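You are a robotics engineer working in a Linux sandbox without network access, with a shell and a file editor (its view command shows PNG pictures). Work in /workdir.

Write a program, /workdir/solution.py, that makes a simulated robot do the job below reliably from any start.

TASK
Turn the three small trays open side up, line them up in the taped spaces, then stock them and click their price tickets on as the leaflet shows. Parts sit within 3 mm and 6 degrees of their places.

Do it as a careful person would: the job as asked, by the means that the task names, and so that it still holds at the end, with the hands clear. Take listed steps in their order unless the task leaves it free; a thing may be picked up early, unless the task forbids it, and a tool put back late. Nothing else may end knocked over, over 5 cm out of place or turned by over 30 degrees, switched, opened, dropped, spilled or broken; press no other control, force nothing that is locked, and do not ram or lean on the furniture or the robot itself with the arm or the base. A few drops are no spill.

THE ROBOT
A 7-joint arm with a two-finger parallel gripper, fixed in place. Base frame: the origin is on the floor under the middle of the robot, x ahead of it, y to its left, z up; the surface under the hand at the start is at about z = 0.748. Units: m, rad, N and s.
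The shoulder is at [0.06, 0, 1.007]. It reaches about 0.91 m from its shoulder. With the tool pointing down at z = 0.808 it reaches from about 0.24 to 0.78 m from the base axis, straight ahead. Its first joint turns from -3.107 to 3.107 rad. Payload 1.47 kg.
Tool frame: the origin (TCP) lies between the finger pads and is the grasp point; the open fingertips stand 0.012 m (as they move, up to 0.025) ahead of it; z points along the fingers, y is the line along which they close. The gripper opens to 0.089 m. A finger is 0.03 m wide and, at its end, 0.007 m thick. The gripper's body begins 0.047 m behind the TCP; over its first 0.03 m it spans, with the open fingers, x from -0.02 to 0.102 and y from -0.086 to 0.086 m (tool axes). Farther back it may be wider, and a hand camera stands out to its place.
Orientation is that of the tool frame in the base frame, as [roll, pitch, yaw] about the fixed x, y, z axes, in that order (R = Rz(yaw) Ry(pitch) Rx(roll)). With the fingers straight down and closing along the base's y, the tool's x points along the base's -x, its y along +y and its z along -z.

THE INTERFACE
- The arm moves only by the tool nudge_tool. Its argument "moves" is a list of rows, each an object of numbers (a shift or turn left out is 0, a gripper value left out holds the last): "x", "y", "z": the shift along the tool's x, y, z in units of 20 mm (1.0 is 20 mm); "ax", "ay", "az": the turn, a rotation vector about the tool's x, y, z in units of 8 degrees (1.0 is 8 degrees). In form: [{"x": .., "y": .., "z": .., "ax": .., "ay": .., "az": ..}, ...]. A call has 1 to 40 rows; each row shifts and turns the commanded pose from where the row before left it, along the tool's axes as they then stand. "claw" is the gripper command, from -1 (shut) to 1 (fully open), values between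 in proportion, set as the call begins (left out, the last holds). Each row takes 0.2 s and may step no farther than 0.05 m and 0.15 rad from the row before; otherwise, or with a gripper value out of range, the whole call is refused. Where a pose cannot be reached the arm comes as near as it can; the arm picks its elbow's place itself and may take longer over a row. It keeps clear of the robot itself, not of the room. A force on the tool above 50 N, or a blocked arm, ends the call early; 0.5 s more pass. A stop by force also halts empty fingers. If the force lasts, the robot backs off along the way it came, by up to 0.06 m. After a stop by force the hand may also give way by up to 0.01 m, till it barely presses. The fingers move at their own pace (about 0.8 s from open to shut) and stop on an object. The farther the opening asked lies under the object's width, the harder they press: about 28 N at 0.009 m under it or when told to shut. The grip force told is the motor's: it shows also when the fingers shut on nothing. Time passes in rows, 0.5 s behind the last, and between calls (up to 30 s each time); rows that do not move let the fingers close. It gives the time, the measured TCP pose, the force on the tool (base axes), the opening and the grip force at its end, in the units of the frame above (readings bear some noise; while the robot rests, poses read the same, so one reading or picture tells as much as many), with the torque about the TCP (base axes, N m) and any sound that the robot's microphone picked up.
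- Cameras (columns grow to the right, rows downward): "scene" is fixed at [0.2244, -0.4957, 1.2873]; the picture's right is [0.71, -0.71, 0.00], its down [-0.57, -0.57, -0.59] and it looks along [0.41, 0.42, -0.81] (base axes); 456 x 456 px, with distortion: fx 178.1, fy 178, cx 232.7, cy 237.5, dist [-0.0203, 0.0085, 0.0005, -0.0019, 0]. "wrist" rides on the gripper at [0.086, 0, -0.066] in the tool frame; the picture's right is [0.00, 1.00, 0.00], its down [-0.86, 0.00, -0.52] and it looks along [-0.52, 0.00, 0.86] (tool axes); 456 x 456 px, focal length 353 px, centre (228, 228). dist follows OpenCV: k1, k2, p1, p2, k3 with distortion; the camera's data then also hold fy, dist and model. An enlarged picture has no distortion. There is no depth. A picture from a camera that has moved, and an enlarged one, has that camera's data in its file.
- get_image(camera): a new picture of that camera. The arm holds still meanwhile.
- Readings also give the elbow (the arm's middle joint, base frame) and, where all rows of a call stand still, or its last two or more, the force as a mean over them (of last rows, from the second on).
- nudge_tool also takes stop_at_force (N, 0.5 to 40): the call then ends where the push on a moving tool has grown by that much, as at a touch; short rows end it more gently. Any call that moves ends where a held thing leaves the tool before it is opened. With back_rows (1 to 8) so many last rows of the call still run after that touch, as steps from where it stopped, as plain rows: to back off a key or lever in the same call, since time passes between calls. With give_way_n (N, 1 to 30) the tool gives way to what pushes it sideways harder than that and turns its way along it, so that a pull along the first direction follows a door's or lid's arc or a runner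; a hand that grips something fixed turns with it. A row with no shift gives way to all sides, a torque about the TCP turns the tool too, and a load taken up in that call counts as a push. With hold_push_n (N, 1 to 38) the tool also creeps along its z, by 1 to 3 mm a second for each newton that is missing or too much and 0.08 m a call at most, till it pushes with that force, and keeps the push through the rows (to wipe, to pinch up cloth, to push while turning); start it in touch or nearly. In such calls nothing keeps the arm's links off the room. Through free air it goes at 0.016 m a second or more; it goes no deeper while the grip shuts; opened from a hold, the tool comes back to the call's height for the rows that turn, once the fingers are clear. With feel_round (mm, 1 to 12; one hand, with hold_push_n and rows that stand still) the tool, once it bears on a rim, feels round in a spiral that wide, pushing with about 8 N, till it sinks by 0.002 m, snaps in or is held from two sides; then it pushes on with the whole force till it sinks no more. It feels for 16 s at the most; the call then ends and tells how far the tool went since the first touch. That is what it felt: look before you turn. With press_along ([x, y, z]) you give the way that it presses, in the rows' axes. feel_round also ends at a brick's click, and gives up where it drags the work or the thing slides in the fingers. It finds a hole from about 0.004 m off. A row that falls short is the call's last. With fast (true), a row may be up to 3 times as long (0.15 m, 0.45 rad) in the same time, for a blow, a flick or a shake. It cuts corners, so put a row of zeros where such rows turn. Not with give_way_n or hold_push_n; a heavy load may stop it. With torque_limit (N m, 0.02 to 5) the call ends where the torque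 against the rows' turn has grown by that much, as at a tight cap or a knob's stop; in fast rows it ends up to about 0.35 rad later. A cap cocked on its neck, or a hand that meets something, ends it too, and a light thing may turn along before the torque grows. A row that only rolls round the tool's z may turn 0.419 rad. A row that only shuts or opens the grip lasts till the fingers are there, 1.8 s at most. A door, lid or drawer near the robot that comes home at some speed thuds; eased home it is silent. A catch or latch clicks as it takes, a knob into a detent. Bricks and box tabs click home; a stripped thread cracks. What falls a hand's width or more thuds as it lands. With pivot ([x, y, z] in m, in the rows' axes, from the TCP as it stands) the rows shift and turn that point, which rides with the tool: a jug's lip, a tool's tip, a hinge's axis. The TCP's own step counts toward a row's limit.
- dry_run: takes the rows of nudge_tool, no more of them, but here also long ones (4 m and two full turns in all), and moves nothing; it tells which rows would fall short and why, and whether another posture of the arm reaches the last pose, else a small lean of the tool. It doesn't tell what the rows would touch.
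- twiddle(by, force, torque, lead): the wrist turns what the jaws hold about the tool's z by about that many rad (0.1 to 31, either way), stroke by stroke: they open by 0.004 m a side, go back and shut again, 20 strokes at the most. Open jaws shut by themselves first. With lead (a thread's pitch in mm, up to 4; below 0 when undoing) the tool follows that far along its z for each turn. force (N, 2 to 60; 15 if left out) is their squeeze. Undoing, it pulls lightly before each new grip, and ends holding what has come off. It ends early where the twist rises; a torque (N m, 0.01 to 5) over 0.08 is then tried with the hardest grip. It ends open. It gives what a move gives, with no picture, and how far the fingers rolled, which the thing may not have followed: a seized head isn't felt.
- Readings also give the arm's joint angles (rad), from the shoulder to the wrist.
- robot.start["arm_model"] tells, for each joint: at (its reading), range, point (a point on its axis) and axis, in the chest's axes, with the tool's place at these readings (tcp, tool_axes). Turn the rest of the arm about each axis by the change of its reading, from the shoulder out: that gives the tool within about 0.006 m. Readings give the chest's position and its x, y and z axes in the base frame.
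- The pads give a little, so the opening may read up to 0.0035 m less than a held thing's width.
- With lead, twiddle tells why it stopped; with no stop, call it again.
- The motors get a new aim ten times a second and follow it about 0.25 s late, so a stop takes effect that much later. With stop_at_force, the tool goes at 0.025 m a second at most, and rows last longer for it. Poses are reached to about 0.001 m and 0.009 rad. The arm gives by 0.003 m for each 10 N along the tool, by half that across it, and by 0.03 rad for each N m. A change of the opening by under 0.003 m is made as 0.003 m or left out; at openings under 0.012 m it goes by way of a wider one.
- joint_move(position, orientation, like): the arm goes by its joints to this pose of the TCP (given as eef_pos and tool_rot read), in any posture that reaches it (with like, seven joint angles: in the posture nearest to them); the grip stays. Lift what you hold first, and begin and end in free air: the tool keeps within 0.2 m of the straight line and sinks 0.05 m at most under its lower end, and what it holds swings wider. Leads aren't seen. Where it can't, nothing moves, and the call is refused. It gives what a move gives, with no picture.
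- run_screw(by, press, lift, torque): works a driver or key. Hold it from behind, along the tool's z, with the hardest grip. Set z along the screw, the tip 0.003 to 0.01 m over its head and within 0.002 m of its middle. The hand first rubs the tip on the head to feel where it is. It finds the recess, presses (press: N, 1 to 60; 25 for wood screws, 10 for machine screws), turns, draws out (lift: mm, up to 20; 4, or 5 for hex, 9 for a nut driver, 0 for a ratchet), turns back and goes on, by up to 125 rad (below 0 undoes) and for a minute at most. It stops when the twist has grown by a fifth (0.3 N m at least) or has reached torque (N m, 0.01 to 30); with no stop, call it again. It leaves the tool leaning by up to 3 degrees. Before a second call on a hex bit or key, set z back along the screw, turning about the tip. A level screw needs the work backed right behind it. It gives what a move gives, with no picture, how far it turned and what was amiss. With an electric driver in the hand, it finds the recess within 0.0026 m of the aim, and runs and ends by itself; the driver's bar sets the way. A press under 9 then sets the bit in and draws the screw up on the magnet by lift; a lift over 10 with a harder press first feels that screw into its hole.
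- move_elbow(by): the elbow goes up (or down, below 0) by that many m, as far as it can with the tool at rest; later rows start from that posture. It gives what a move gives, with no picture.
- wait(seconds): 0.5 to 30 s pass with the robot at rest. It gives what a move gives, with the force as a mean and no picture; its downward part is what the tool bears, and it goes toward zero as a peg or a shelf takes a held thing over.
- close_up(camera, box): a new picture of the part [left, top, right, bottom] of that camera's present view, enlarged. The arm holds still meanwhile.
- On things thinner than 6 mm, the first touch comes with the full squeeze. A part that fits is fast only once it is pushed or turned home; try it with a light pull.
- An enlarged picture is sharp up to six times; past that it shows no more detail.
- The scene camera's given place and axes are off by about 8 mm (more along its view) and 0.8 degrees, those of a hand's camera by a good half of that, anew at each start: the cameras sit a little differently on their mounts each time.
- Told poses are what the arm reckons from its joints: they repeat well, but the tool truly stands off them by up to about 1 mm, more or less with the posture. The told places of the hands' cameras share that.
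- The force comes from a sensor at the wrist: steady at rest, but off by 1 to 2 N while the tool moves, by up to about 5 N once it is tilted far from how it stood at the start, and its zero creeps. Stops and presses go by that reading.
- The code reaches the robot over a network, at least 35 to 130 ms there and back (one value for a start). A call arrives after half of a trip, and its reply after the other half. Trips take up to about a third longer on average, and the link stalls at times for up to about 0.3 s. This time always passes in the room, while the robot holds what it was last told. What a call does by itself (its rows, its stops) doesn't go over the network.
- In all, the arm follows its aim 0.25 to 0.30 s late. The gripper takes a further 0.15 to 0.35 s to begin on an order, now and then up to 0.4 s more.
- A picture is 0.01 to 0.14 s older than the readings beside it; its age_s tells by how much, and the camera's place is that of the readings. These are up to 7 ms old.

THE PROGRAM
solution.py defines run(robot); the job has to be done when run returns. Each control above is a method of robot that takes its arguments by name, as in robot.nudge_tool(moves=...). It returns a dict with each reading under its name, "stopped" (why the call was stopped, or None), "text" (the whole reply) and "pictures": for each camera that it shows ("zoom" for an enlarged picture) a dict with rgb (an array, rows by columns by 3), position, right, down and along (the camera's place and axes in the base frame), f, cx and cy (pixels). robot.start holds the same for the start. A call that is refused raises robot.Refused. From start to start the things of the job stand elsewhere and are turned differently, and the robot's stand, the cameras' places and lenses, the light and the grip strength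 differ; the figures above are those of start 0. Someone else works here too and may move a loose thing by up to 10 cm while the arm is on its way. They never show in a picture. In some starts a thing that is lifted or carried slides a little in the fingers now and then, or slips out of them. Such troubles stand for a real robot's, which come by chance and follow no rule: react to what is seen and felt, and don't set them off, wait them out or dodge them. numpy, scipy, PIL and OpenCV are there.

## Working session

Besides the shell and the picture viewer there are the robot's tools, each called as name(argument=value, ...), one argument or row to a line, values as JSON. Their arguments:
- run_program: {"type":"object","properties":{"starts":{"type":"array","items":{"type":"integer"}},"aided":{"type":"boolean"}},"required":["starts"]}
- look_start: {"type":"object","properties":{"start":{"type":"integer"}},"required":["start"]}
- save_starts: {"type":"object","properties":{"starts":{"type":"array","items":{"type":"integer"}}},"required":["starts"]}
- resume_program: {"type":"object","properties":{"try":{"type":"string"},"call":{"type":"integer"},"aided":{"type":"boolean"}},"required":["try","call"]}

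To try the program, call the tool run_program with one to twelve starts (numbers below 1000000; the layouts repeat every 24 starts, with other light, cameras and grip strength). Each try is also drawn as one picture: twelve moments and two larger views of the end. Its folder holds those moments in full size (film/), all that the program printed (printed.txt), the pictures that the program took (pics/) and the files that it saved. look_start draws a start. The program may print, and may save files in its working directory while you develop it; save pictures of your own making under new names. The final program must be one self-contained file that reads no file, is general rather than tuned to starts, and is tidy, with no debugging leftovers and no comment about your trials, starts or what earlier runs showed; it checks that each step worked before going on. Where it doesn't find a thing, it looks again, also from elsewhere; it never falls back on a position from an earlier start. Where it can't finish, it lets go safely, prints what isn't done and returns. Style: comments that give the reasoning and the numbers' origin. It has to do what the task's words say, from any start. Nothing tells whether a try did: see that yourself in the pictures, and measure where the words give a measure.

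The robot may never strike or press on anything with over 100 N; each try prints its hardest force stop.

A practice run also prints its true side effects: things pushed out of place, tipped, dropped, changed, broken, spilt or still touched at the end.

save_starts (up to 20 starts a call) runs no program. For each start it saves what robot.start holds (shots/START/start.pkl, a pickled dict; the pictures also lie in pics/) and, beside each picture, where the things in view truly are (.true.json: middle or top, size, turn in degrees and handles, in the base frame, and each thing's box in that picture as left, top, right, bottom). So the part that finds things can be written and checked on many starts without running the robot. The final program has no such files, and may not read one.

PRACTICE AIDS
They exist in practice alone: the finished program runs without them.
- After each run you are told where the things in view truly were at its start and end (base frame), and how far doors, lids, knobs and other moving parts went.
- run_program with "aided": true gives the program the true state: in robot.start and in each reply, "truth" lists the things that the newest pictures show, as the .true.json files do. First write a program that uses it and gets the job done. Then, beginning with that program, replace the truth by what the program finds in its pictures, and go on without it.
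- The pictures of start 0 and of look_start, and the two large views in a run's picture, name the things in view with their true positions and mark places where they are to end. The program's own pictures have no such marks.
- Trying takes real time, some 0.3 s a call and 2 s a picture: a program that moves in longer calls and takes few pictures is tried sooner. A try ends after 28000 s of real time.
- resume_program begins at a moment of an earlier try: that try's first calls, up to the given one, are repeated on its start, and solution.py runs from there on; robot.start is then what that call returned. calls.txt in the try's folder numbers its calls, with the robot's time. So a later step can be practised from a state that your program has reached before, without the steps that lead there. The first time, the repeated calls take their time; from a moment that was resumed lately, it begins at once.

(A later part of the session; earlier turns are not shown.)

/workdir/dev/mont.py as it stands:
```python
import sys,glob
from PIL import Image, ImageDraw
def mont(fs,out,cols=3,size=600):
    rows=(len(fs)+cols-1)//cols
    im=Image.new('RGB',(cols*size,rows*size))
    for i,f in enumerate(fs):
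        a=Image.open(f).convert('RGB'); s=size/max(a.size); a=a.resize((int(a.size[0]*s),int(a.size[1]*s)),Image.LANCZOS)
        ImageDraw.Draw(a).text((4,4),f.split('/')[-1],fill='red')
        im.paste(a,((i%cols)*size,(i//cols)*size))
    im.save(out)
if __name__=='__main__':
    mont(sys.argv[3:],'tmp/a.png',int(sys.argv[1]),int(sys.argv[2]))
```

resume_program(
  try="010_start0",
  call=62,
)

```text
start 0: the program ran to its end; ended at 103 s after 28 calls; force stops 0; side effects: none; picture: runs/012_start0/film.png
truly, at the start (base frame, m): 
truly, at the end (base frame, m): 
 [-0.8, 0.7, -1.4] M [-0.04, 0.11, 0.09] gap 0.0355 
time_s: 81.0
eef_pos: [0.3666, -0.1057, 0.905]
tool_rot: [2.07, 0.0, -1.573]
wrist_force: [-2.8, 0.9, 4.2]
mean force: [-1.94, 0.88, 1.66]
moment: [-0.05, 0.91, 0.09]
finger_gap: 0.0227
finger_force: 27.2
joint angles: [-0.141, 0.478, -0.058, 1.773, -0.166, 1.948, 1.395]
elbow: [0.2389, -0.0278, 1.2428]
joints allow a turn about the tool's z of: [1.745, -5.76]
chest position: [-0.0, 0.0001, 1.007]
chest axes: [[1.0, 0.0, 0.0001], [0.0, 1.0, 0.0], [-0.0001, 0.0, 1.0]]
go [ 0.3679 -0.1058  0.9107] err [-1.5  0.1  1.8] [-0.11  1.23 -0.13] F [-2.9, 1.0, 4.0] M [-0.07, 0.79, 0.09] gap 0.018 
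go [ 0.3679 -0.1058  0.9187] err [ 0.1  0.5 -0.1] [ 0.    0.14 -0.01] F [-0.5, 0.9, -2.2] M [-0.05, 0.13, 0.11] gap 0.0027 
go [ 0.3679 -0.1058  0.9267] err [ 0.2 -0.1  0.3] [-0.   -0.09 -0.01] F [-0.8, 0.8, -2.2] M [-0.04, 0.11, 0.1] gap 0.0027 
go [ 0.3679 -0.1058  0.9347] err [-0.2  0.2  0.1] [-0.   -0.09 -0.01] F [-0.7, 0.6, -2.4] M [-0.03, 0.15, 0.08] gap 0.0027 
go [ 0.3204 -0.1055  0.9049] err [0.5 0.4 0.1] [-0.11  0.11 -0.13] F [0.5, -0.4, -0.1] M [0.07, 0.13, 0.01] gap 0.0027 
go [ 0.3204 -0.1055  0.8129] err [ 0.5 -0.2  0.3] [-0.17 -0.47 -0.13] F [0.9, -0.6, 1.0] M [-0.08, -0.09, 0.0] gap 0.0027 
STOP stopped in row 5: the force on the tool changed by as much as was aske
go [ 0.3204 -0.1055  0.8009] err [ 0.5 -0.4  8.7] [-0.4  -1.1  -0.18] F [0.8, -0.5, 1.5] M [-0.1, -0.14, 0.0] gap 0.0032 
time_s: 94.6
eef_pos: [0.3209, -0.1059, 0.8096]
tool_rot: [-2.913, -0.007, -1.574]
wrist_force: [0.8, -0.5, 1.5]
moment: [-0.1, -0.14, 0.0]
finger_gap: 0.0032
finger_force: 24.7
joint angles: [-0.234, -0.468, -0.26, 3.077, -0.058, 0.312, 1.147]
elbow: [-0.0269, 0.007, 1.2908]
joints allow a turn about the tool's z of: [2.443, -5.061]
chest position: [0.0001, 0.0001, 1.007]
chest axes: [[1.0, 0.0, 0.0], [0.0, 1.0, 0.0], [0.0, 0.0, 1.0]]
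stopped in row 5: the force on the tool changed by as much as was asked; the commanded pose now lies on the row's line, as far along as the tool got
go [ 0.3084 -0.1059  0.8683] err [-0.5  0.4 -1. ] [-0.11 -0.12 -0.18] F [0.1, -0.4, 0.4] M [0.06, 0.05, -0.01] gap 0.016 
go [ 0.3084 -0.1059  0.9183] err [-0.5  0.2 -0.4] [-0.   -0.18 -0.18] F [0.4, -0.3, 0.3] M [0.04, 0.07, -0.01] gap 0.0887 
ik [-1.0816 -0.473   0.2795  2.4402 -2.4556 -0.876   1.9595]
jm 102.7 None [-0.2 -0.2 -0.7] [-1.094, -0.473, 0.29, 2.442, -2.45, -0.88, 1.953]
tray [ 0.3986 -0.1062] -0.19733075063053834 0.24737978934588573
```

```bash
cd /workdir; d=$(ls -d runs/* | tail -1); echo $d; python3 dev/mont.py 5 340 $(ls $d/pics/*.png | tail -n 14)
```

```text
runs/012_start0
```

View /workdir/tmp/a.png

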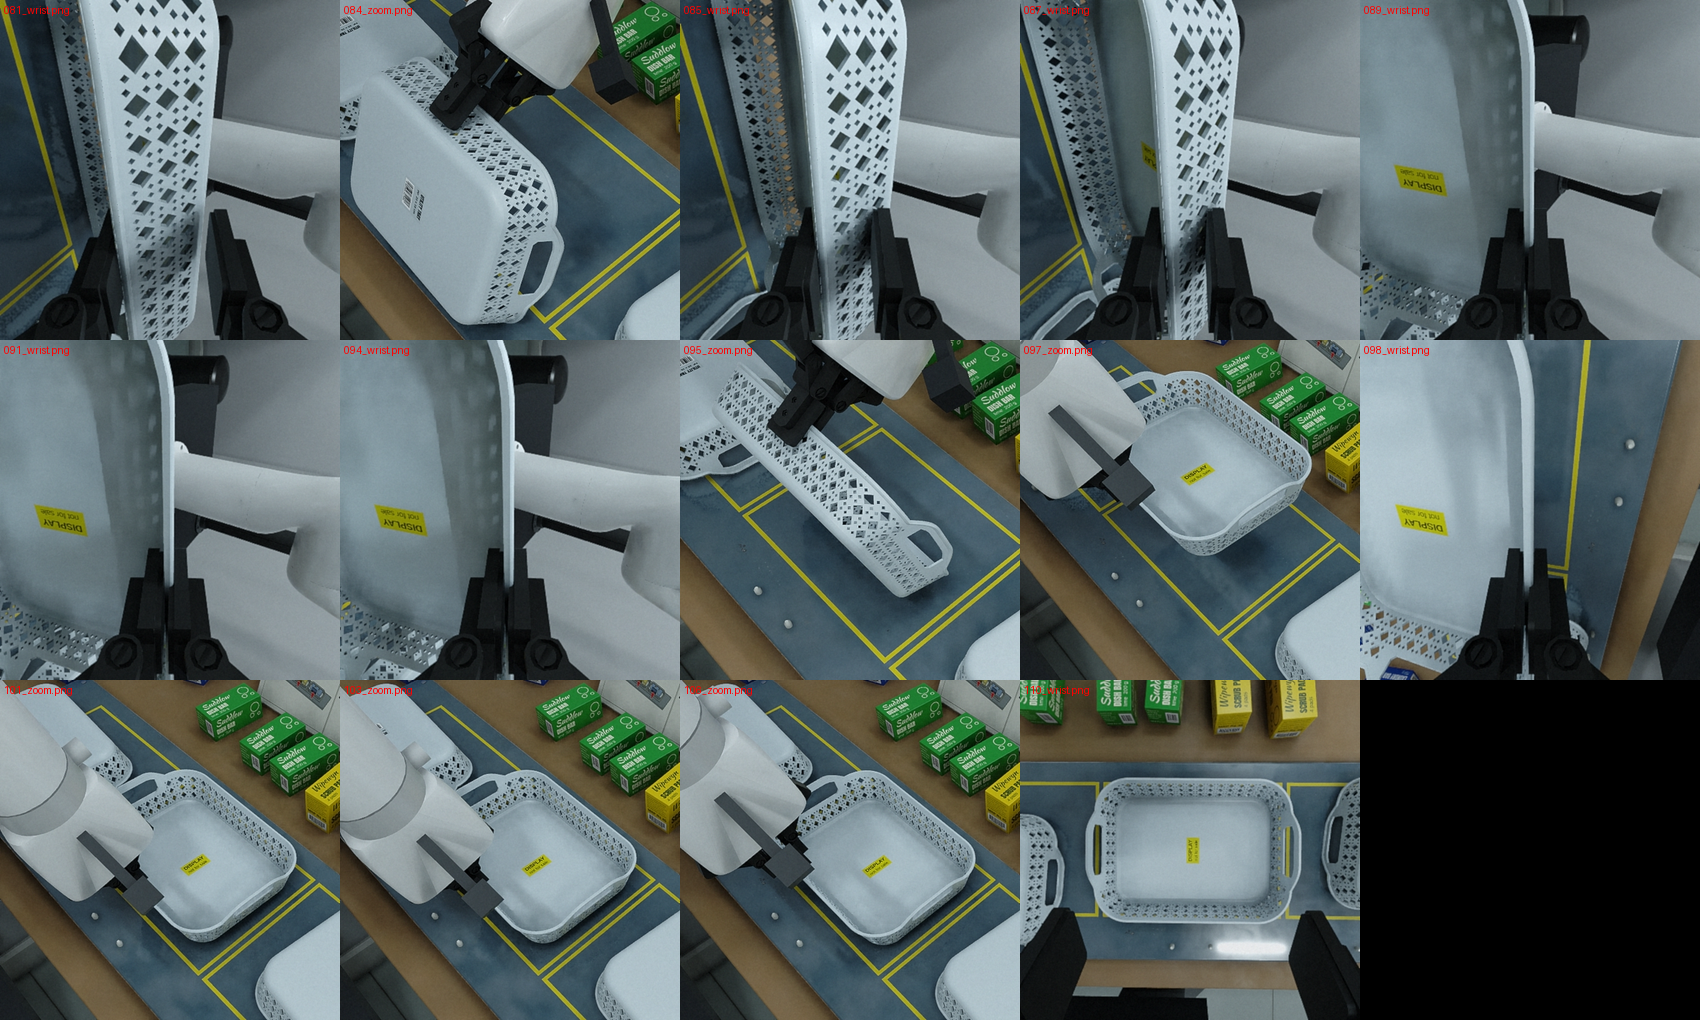

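```bash
cd /workdir; python3 dev/mont.py 5 330 $(for i in $(seq 0 19); do echo shots/$i/pics/000_wrist.png; done)
```

```text
(no output)
```

View /workdir/tmp/a.png

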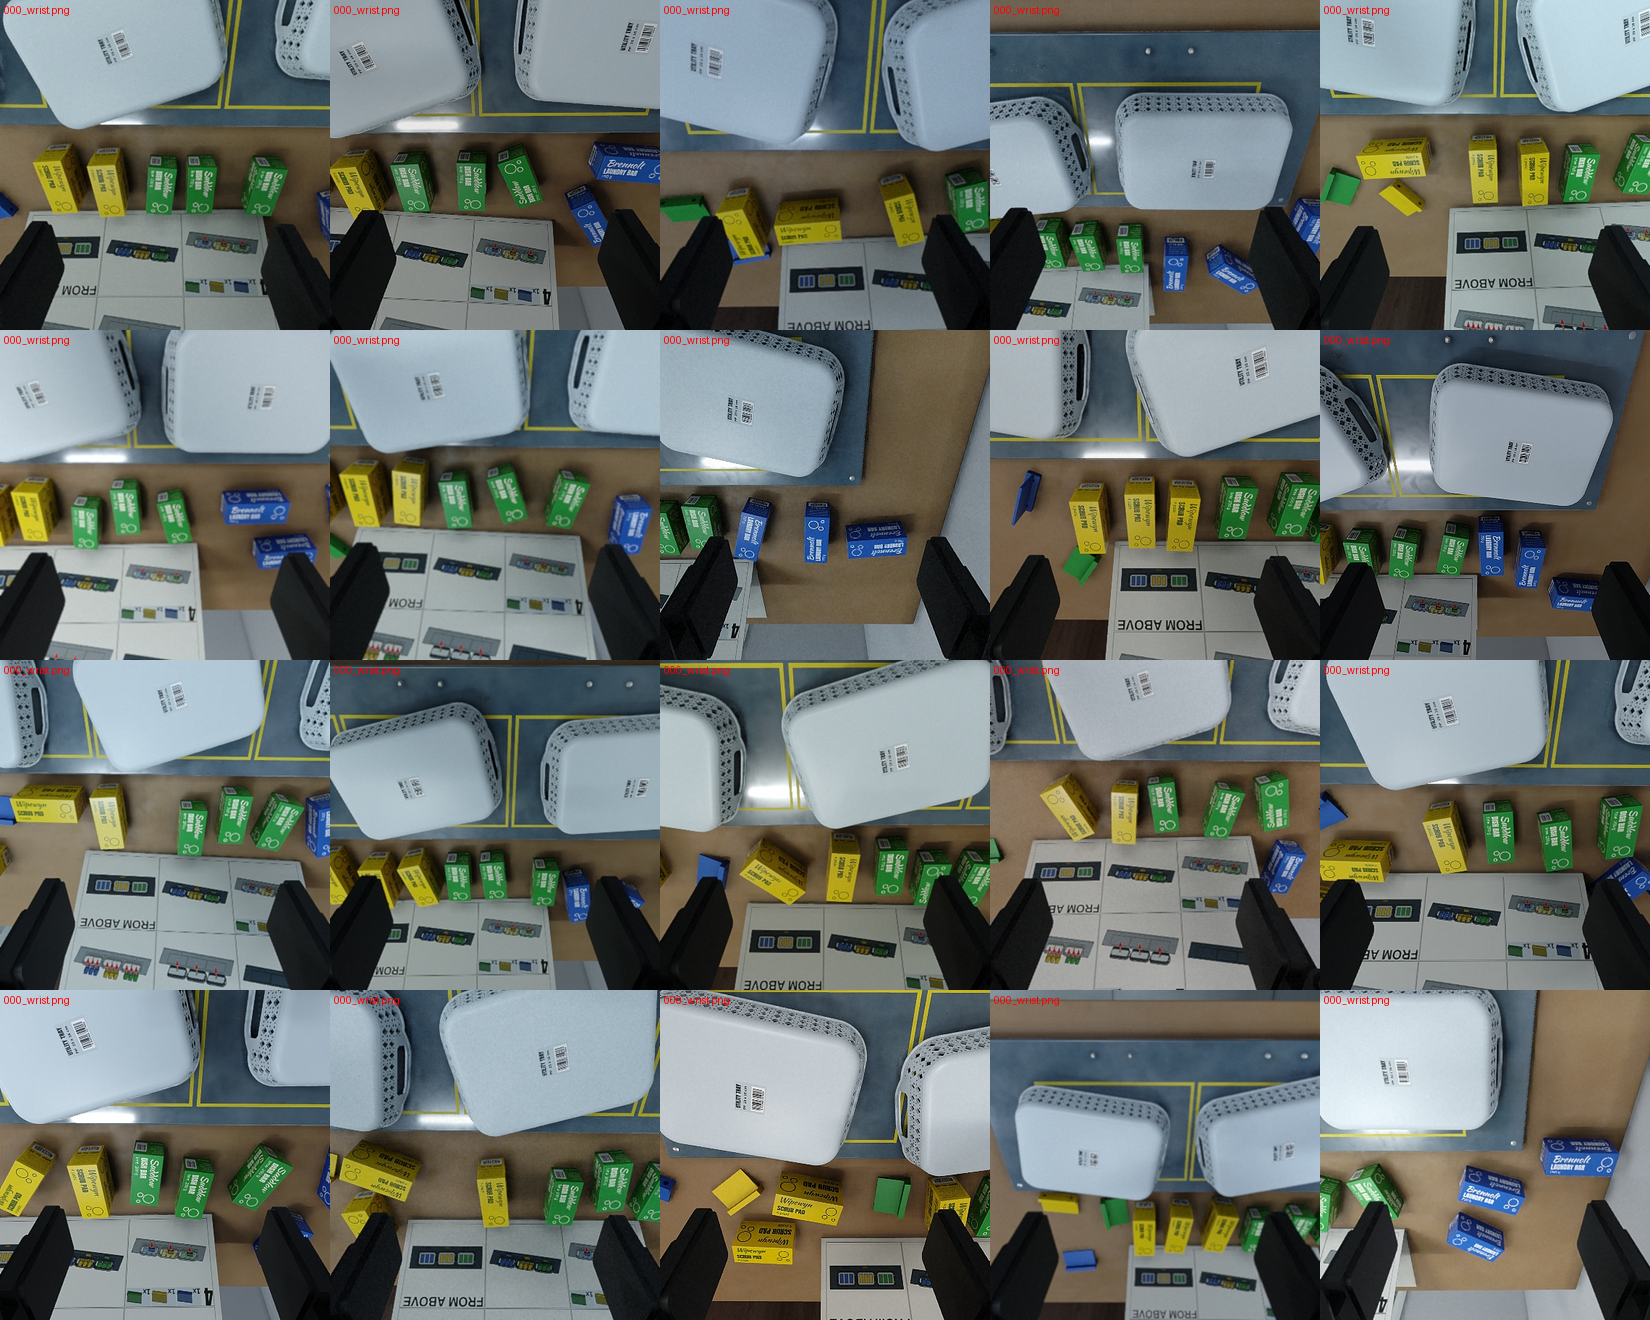

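```bash
cd /workdir; ls; ls dev runs; cat dev/base.py; cat dev/kin.py; cat dev/e1.py
```

```text
dev
pics
runs
shots
solution.py
start0
tmp
dev:
ba.py
base.py
e1.py
kin.py
m1.py
m2.py
mont.py
rect.py
t1.py
t2.py
t3.py

runs:
001_start0
003_start0
004_start0
005_start0
006_start0
007_start0
008_start0
009_start0
010_start0
011_start0
012_start0
import numpy as np, cv2, pickle
from scipy.spatial.transform import Rotation as Rot
def rot(v): return Rot.from_rotvec(v).as_matrix()
def rx(a): return rot([a,0,0])
def ry(a): return rot([0,a,0])
def rz(a): return rot([0,0,a])
D=np.pi/180
DOWN=np.diag([-1.,1,-1])
CAM=np.array([0.086,0,-0.066]); CAMT=np.arctan2(0.5172,0.856)
class Arm:
    def __init__(s,robot):
        s.r=robot; s.take(robot.start); s.cp,s.cR=s.p,s.R
    def take(s,r):
        s.last=r
        s.p=np.array(r['eef_pos'],float); s.R=Rot.from_euler('xyz',r['tool_rot']).as_matrix()
        return r
    def rows(s,way,step=0.04,turn=0.13):
        p,R=s.cp,s.cR; out=[]
        for p1,R1 in way:
            p1=np.array(p1,float); w=Rot.from_matrix(R.T@R1).as_rotvec()
            n=max(1,int(np.ceil(max(np.linalg.norm(p1-p)/step,np.linalg.norm(w)/turn))))
            d=(p1-p)/n
            for i in range(n):
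                t=R.T@d/0.02; a=w/n/(8*D)
                out.append(dict(x=float(t[0]),y=float(t[1]),z=float(t[2]),ax=float(a[0]),ay=float(a[1]),az=float(a[2])))
                R=R@rot(w/n)
            p=p1
        return out
    def go(s,p,R=None,step=0.04,turn=0.13,**k):
        R=s.cR if R is None else R
        return s.path([(p,R)],step,turn,**k)
    def path(s,way,step=0.04,turn=0.13,**k):
        rows=s.rows(way,step,turn)
        while rows:
            r=s.take(s.r.nudge_tool(moves=rows[:40],**k)); rows=rows[40:]
            if r['stopped']: print('STOP',r['stopped'][:70]); break
        p,R=way[-1]; s.cp,s.cR=np.array(p,float),R
        if r['stopped'] or 'hold_push_n' in k or np.linalg.norm(s.p-s.cp)>0.004: s.cp=s.p
        print('go',np.round(p,4),'err',np.round((s.p-p)*1000,1),np.round(Rot.from_matrix(s.R@R.T).as_rotvec()/D,2),'F',r['wrist_force'],'M',r['moment'],'gap',r['finger_gap'],r.get('sound',''))
        return r
    def claw(s,gap):
        return s.take(s.r.nudge_tool(moves=[{}],claw=float(np.clip(gap/0.089*2-1,-1,1))))
    def pic(s,cam='wrist'):
        return s.r.get_image(camera=cam)['pictures'][cam]
    def zoom(s,box,cam='wrist'):
        return s.r.close_up(camera=cam,box=[int(round(b)) for b in box])['pictures']['zoom']
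def campose(c,yaw=0,tilt=0):
    """tool pose with camera at c, looking down, tilted forward by tilt"""
    R=rz(yaw)@ry(CAMT-tilt)@DOWN
    return np.array(c)-R@CAM,R
def project(pic,P):
    d=np.asarray(P,float)-pic['position']; z=d@pic['along']
    return np.stack([pic['cx']+pic['f']*(d@pic['right'])/z,pic['cy']+pic['f']*(d@pic['down'])/z],-1)
def ray(pic,uv):
    uv=np.asarray(uv,float)
    return np.asarray(pic['along'])+((uv[...,:1]-pic['cx'])*np.asarray(pic['right'])+(uv[...,1:]-pic['cy'])*np.asarray(pic['down']))/pic['f']
def onz(pic,uv,z):
    d=ray(pic,uv); return pic['position']+d*((z-pic['position'][2])/d[...,2:])
def lookat(c,t,xhint):
    """tool pose: camera at c looking at t, tool x (camera side) near xhint"""
    al=np.array(t,float)-c; al/=np.linalg.norm(al)
    up=np.array(xhint,float); up-=al*(up@al); up/=np.linalg.norm(up)
    z=np.cos(CAMT)*al+np.sin(CAMT)*up; x=np.cos(CAMT)*up-np.sin(CAMT)*al
    R=np.c_[x,np.cross(z,x),z]
    return np.array(c)-R@CAM,R
def jmove(a,k,p,R,q0):
    q=k.ik(np.array(p),R,q0); print('ik',q)
    r=a.take(a.r.joint_move(position=list(map(float,p)),orientation=list(map(float,Rot.from_matrix(R).as_euler('xyz'))),like=list(map(float,q))))
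    a.cp,a.cR=np.array(p,float),R; print('jm',r['time_s'],r['stopped'],np.round((a.p-p)*1000,1),r['joint angles']); return r
def zoomat(a,pic,P,half):
    u,v=project(pic,P); u=np.clip(u,half,456-half); v=np.clip(v,half,456-half)
    return a.zoom([u-half,v-half,u+half,v+half])
def tipz(gap): return 0.012+np.sqrt(0.055**2-(0.035465-(0.0887-gap)/2)**2)-0.04204
def down(yaw): return rz(yaw)@np.diag([1.,-1,-1])
def side(az,pitch,cam):
    z=np.array([np.cos(az)*np.cos(pitch),np.sin(az)*np.cos(pitch),-np.sin(pitch)])
    x=cam*np.array([-np.sin(az),np.cos(az),0]); return np.c_[x,np.cross(z,x),z]
def szoom(a,P,half=45):
    p=a.r.start['pictures']['scene'] if 'scene' in a.r.start.get('pictures',{}) else SCENE0
    u,v=project(p,P); return a.zoom([u-half,v-half,u+half,v+half],'scene')
SCENE0={k:np.array(v) for k,v in {"position": [0.2244, -0.4957, 1.2873], "right": [0.7075, -0.7067, 0.0], "down": [-0.5722, -0.5729, -0.5867], "along": [0.4146, 0.4151, -0.8098], "f": 178.1, "cx": 232.7, "cy": 237.5}.items()}

CAL0=np.array([2.2639,-1.7457,1.8864,-4.6807,-14.9319,-6.6381])/1000
def fix(p,x=CAL0):
    q=dict(p); C=np.c_[p['right'],p['down'],p['along']]
    q['position']=p['position']+C@x[:3]; C=C@rot(x[3:6]); q['right'],q['down'],q['along']=C.T
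    return q
from scipy.ndimage import map_coordinates, gaussian_filter1d
from scipy.spatial import ConvexHull
from scipy.optimize import least_squares
def rrect(a,b,r,z,n=8):
    t=np.linspace(0,np.pi/2,n); P=[]
    for k,(sx,sy) in enumerate([(1,1),(-1,1),(-1,-1),(1,-1)]):
        P.append(np.c_[sx*(a-r)+r*np.cos(t+k*np.pi/2),sy*(b-r)+r*np.sin(t+k*np.pi/2),np.full(n,z)])
    return np.vstack(P)
def tmodel(up):
    a1,b1,r1,z1,a0,b0,r0,z0,f=0.0821,0.1124,0.0378,0.015,0.0717,0.1014,0.0275,0.0603,0.0117
    P=[rrect(a1,b1,r1,z1+0.001),rrect(a1,b1,r1,z1+0.003)]
    for t in np.linspace(0,np.pi/2,4):
        k=f*(1-np.cos(t)); P.append(rrect(a0-k,b0-k,r0-k,z0-f+f*np.sin(t)))
    P=np.vstack(P)
    if up: P[:,2]=z0-P[:,2]
    return P
def world(P,pose): return P@rz(pose[2]).T+[pose[0],pose[1],0.755]
def samples(pic,W):
    uv=project(pic,W); h=ConvexHull(uv).vertices; out=[]
    for i,j in zip(h,np.roll(h,-1)):
        l=np.linalg.norm(uv[j]-uv[i]); n=int(l/4+0.6)
        for t in (np.arange(n)+.5)/max(n,1):
            e=(uv[j]-uv[i])/l; out.append((i,j,t,e[1],-e[0]))
    o=np.array(out); return o[:,0].astype(int),o[:,1].astype(int),o[:,2],o[:,3:]
def fittray(pics,v,up=False):
    loc=tmodel(up); v=np.array(v,float)
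    for rng in [25,18,12,8,5,4,3,3]:
        obs=[]
        for pic in pics:
            g=pic['rgb'].min(2).astype(float); W=world(loc,v)
            i,j,t,n=samples(pic,W); uv=project(pic,W); u=uv[i]*(1-t[:,None])+uv[j]*t[:,None]
            s=np.arange(-rng,rng+.1,.25); Q=u[:,None]+s[None,:,None]*n[:,None]-0.5
            pr=gaussian_filter1d(map_coordinates(g,[Q[...,1],Q[...,0]],order=1,mode='nearest'),2,axis=1,order=1)*-4
            b=pr.argmax(1); ok=(pr.max(1)>15)&(u>3).all(1)&(u<453).all(1)
            obs.append((pic,i[ok],j[ok],t[ok],n[ok],(u+n*s[b][:,None])[ok]))
        def f(v):
            o=[]
            for pic,i,j,t,n,m in obs:
                uv=project(pic,world(loc,v)); o.append(((uv[i]*(1-t[:,None])+uv[j]*t[:,None]-m)*n).sum(1))
            return np.concatenate(o)
        s=least_squares(f,v,loss='cauchy',f_scale=rng/4,x_scale=0.01); v=s.x
    print('tray',v[:2],v[2]/D,np.median(abs(s.fun))); return v
class Kin:
    def __init__(s,start):
        m=start['arm_model']; c=np.array(start['chest position'])
        s.at=np.array(m['at']); s.lo,s.hi=np.array(m['range']).T
        s.pt=np.array(m['point'])+c; s.ax=np.array(m['axis']); s.ax/=np.linalg.norm(s.ax,axis=1)[:,None]
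        s.tcp=np.array(m['tcp'])+c; s.Rt=np.array(m['tool_axes']).T
        s.K=[np.cross(np.eye(3),a) for a in s.ax]
    def fk(s,q):
        q=np.atleast_2d(q); n=len(q)
        R=np.tile(np.eye(3),(n,1,1)); t=np.zeros((n,3)); P=np.empty((n,7,3));A=np.empty((n,7,3))
        for i in range(7):
            P[:,i]=R@s.pt[i]+t; A[:,i]=R@s.ax[i]
            d=(q[:,i]-s.at[i])[:,None,None]; K=s.K[i]
            R=R@(np.eye(3)+np.sin(d)*K+(1-np.cos(d))*(K@K)); t=P[:,i]-R@s.pt[i]
        return R@s.tcp+t,R@s.Rt,P,A
    def solve(s,p,R,q,it=40,margin=0.05):
        q=np.atleast_2d(q).astype(float)
        for i in range(it+1):
            pp,RR,P,A=s.fk(q)
            e=np.c_[p-pp,0.3*Rot.from_matrix(R@RR.transpose(0,2,1)).as_rotvec()]
            ok=np.linalg.norm(e,axis=1)<3e-4
            if ok.all() or i==it: break
            J=np.concatenate([np.cross(A,pp[:,None]-P),0.3*A],2)
            dq=(J@np.linalg.solve(J.transpose(0,2,1)@J+3e-4*np.eye(6),e[...,None]))[...,0]
            q=np.clip(q+dq*np.minimum(1,0.5/(np.abs(dq).max(1,keepdims=True)+1e-9)),s.lo+margin,s.hi-margin)
        return q,ok
    def all(s,p,R,n=200):
        g=np.random.default_rng(0); a=np.arctan2(p[1],p[0]-0.06)
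        q=np.c_[a+g.uniform(-1.3,1.3,n),g.uniform(-1,1.2,n),g.uniform(-1.5,1.5,n),g.uniform(.6,2.6,n),g.uniform(-2.8,2.8,n),g.uniform(-1.3,2.8,n),g.uniform(-2.8,2.8,n)]
        q,ok=s.solve(p,R,q); return q[ok]
    def ik(s,p,R,q0=None):
        q=s.all(p,R)
        if not len(q): return None
        P=s.fk(q)[2]
        m=np.minimum(q-s.lo,s.hi-q)
        c=-3*P[:,3,2]+(np.maximum(0,0.5-m)**2).sum(1)*5+0.05*np.abs(q[:,4])+0.1*np.abs(q[:,2])
        if q0 is not None: c=c+0.05*np.abs(q-q0).sum(1)
        return q[np.argmin(c)]
def run(robot):
    a=Arm(robot); k=Kin(robot.start)
    np.set_printoptions(precision=4,suppress=True,linewidth=150)
    Z=np.array([0,0,1.]); n=np.array([1.,0,0]); G=0.0887
    def hand(rim,pitch,gap,depth=0.022):
        R=side(np.pi,pitch*D,1); up=R[:,1]*np.sign(R[2,1])
        return rim+up*gap/2-R[:,2]*(tipz(gap)-depth),R
    rim=a.p-hand(np.zeros(3),30,G)[0]; print(rim)
    c=np.array([0.37,-0.105,0.82])
    for gap in (0.062,0.036):
        a.go(*hand(rim,30,gap),claw=gap/0.089*2-1,step=0.005)
    a.pic()
    r=a.claw(0); print(r['text']); szoom(a,c,45); a.pic()
    for i in range(4):
        a.go(a.cp+Z*0.008,step=0.004); a.pic()
    szoom(a,c,45)
    rim=a.cp-hand(np.zeros(3),30,0.004)[0]
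    if a.last['finger_gap']<0.0005: return
    goal=np.array([0.399-0.080,-0.1055,0.755+0.047])
    a.path([hand(rim+Z*0.01,50,0.004),hand(goal+Z*0.10,102,0.004)],step=0.015,turn=0.09); szoom(a,c,55); a.pic()
    a.go(*hand(goal+Z*0.008,102,0.004),step=0.015); szoom(a,c,55)
    r=a.go(*hand(goal-Z*0.004,102,0.004),step=0.002,stop_at_force=3); print(r['text']); szoom(a,c,55)
    a.claw(0.016); a.go(a.cp-a.cR[:,2]*0.06); szoom(a,c,55)
    a.go(a.cp+Z*0.05,claw=1)
    jmove(a,k,*campose([0.40,-0.105,1.10],np.pi),None); fittray([fix(a.pic())],[0.399,-0.105,0],True)
```

View /workdir/start0/pics/000_scene.png

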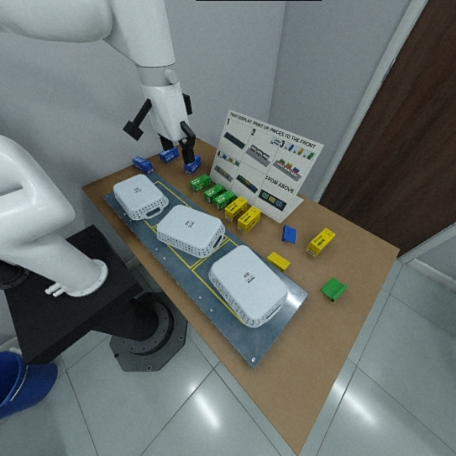

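```bash
cd /workdir; ls runs/007_start0/pics runs/00[3-9]_start0/pics | head -150; cat dev/mont.py; cat runs/007_start0/calls.txt | head -40
```

```text
runs/003_start0/pics:
000_scene.json
000_scene.png
000_wrist.json
000_wrist.png
001_zoom.json
001_zoom.png
002_zoom.json
002_zoom.png
003_zoom.json
003_zoom.png
004_zoom.json
004_zoom.png

runs/004_start0/pics:
000_scene.json
000_scene.png
000_wrist.json
000_wrist.png
002_wrist.json
002_wrist.png
004_wrist.json
004_wrist.png
007_wrist.json
007_wrist.png
009_wrist.json
009_wrist.png
011_wrist.json
011_wrist.png

runs/005_start0/pics:
000_scene.json
000_scene.png
000_wrist.json
000_wrist.png
002_wrist.json
002_wrist.png
003_zoom.json
003_zoom.png
004_zoom.json
004_zoom.png
005_zoom.json
005_zoom.png
006_zoom.json
006_zoom.png
007_zoom.json
007_zoom.png
008_zoom.json
008_zoom.png
011_wrist.json
011_wrist.png
013_wrist.json
013_wrist.png
016_wrist.json
016_wrist.png
018_wrist.json
018_wrist.png
020_wrist.json
020_wrist.png

runs/006_start0/pics:
000_scene.json
000_scene.png
000_wrist.json
000_wrist.png
003_wrist.json
003_wrist.png
004_zoom.json
004_zoom.png
006_wrist.json
006_wrist.png
007_zoom.json
007_zoom.png
010_wrist.json
010_wrist.png
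011_zoom.json
011_zoom.png
013_wrist.json
013_wrist.png
014_zoom.json
014_zoom.png

runs/007_start0/pics:
000_scene.json
000_scene.png
000_wrist.json
000_wrist.png
003_wrist.json
003_wrist.png
004_zoom.json
004_zoom.png
005_zoom.json
005_zoom.png
010_wrist.json
010_wrist.png
011_zoom.json
011_zoom.png
012_zoom.json
012_zoom.png
017_wrist.json
017_wrist.png
018_zoom.json
018_zoom.png
019_zoom.json
019_zoom.png
024_wrist.json
024_wrist.png
025_zoom.json
025_zoom.png
030_wrist.json
030_wrist.png
031_zoom.json
031_zoom.png
036_wrist.json
036_wrist.png
037_zoom.json
037_zoom.png
042_wrist.json
042_wrist.png
043_zoom.json
043_zoom.png
048_wrist.json
048_wrist.png
049_zoom.json
049_zoom.png
054_wrist.json
054_wrist.png
055_zoom.json
055_zoom.png
060_wrist.json
060_wrist.png
061_zoom.json
061_zoom.png
066_wrist.json
066_wrist.png
067_zoom.json
067_zoom.png
072_wrist.json
072_wrist.png
073_zoom.json
073_zoom.png
078_wrist.json
078_wrist.png
079_zoom.json
079_zoom.png

runs/007_start0/pics:
000_scene.json
000_scene.png
000_wrist.json
import sys,glob
from PIL import Image, ImageDraw
def mont(fs,out,cols=3,size=600):
    rows=(len(fs)+cols-1)//cols
    im=Image.new('RGB',(cols*size,rows*size))
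    for i,f in enumerate(fs):
        a=Image.open(f).convert('RGB'); s=size/max(a.size); a=a.resize((int(a.size[0]*s),int(a.size[1]*s)),Image.LANCZOS)
        ImageDraw.Draw(a).text((4,4),f.split('/')[-1],fill='red')
        im.paste(a,((i%cols)*size,(i//cols)*size))
    im.save(out)
if __name__=='__main__':
    mont(sys.argv[3:],'tmp/a.png',int(sys.argv[1]),int(sys.argv[2]))
1 2.6 s joint_move
2 4.2 s nudge_tool
3 4.3 s get_image
4 4.5 s close_up
5 4.6 s close_up
6 5.5 s nudge_tool
7 7.9 s joint_move
8 9.6 s nudge_tool
9 9.7 s get_image
10 9.8 s close_up
11 9.9 s close_up
12 10.9 s nudge_tool
13 13.2 s joint_move
14 14.2 s nudge_tool
15 14.4 s get_image
16 14.5 s close_up
17 14.6 s close_up
18 15.5 s nudge_tool
19 18.9 s joint_move
20 20.5 s nudge_tool
21 20.6 s get_image
22 20.8 s close_up
23 22.3 s nudge_tool
24 24.9 s joint_move
25 26.4 s nudge_tool
26 26.5 s get_image
27 26.6 s close_up
28 28.1 s nudge_tool
29 30.1 s joint_move
30 31.4 s nudge_tool
31 31.5 s get_image
32 31.6 s close_up
33 32.9 s nudge_tool
34 35.9 s joint_move
35 37.3 s nudge_tool
36 37.4 s get_image
37 37.5 s close_up
38 38.8 s nudge_tool
39 45.7 s joint_move
40 46.9 s nudge_tool
```

View /workdir/runs/007_start0/pics/004_zoom.png

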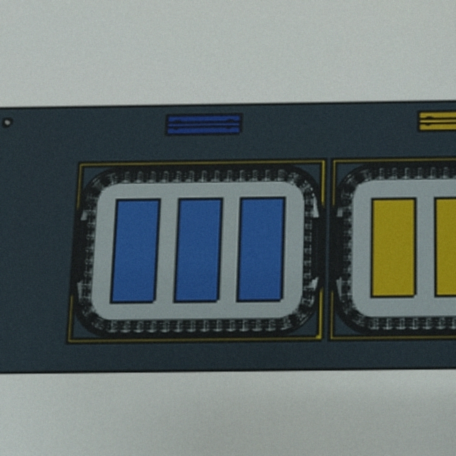

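View /workdir/runs/007_start0/pics/005_zoom.png

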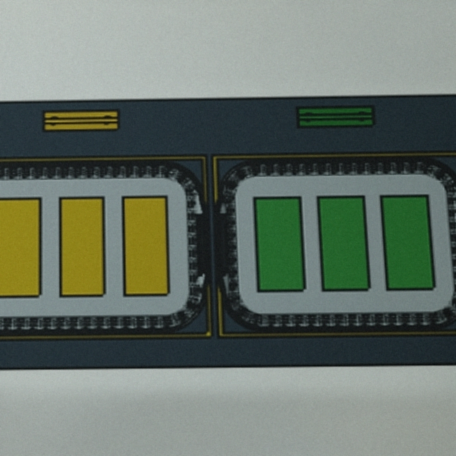

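```bash
cd /workdir; python3 dev/mont.py 3 600 runs/007_start0/pics/003_wrist.png runs/007_start0/pics/010_wrist.png runs/007_start0/pics/011_zoom.png runs/007_start0/pics/012_zoom.png runs/007_start0/pics/018_zoom.png runs/007_start0/pics/019_zoom.png
cat > dev/lf.py <<'E'
import cv2,numpy as np
from scipy.ndimage import map_coordinates
for f,c,name in [('004',[(80,162),(324,159),(320,337),(68,342)],'b'),('005',[(215,157),(0,0),(0,0),(220,334)],'g')][:1]:
    im=cv2.imread(f'runs/007_start0/pics/{f}_zoom.png')
    s=4
    dst=np.array([(-114,-86.5),(114,-86.5),(114,86.5),(-114,86.5)])*s+[700,650]
    H=cv2.getPerspectiveTransform(np.float32(c),np.float32(dst))
    o=cv2.warpPerspective(im,H,(1800,1200),flags=cv2.INTER_CUBIC)
    cv2.imwrite('tmp/b.png',o)
E
python3 dev/lf.py
```

```text
(no output)
```

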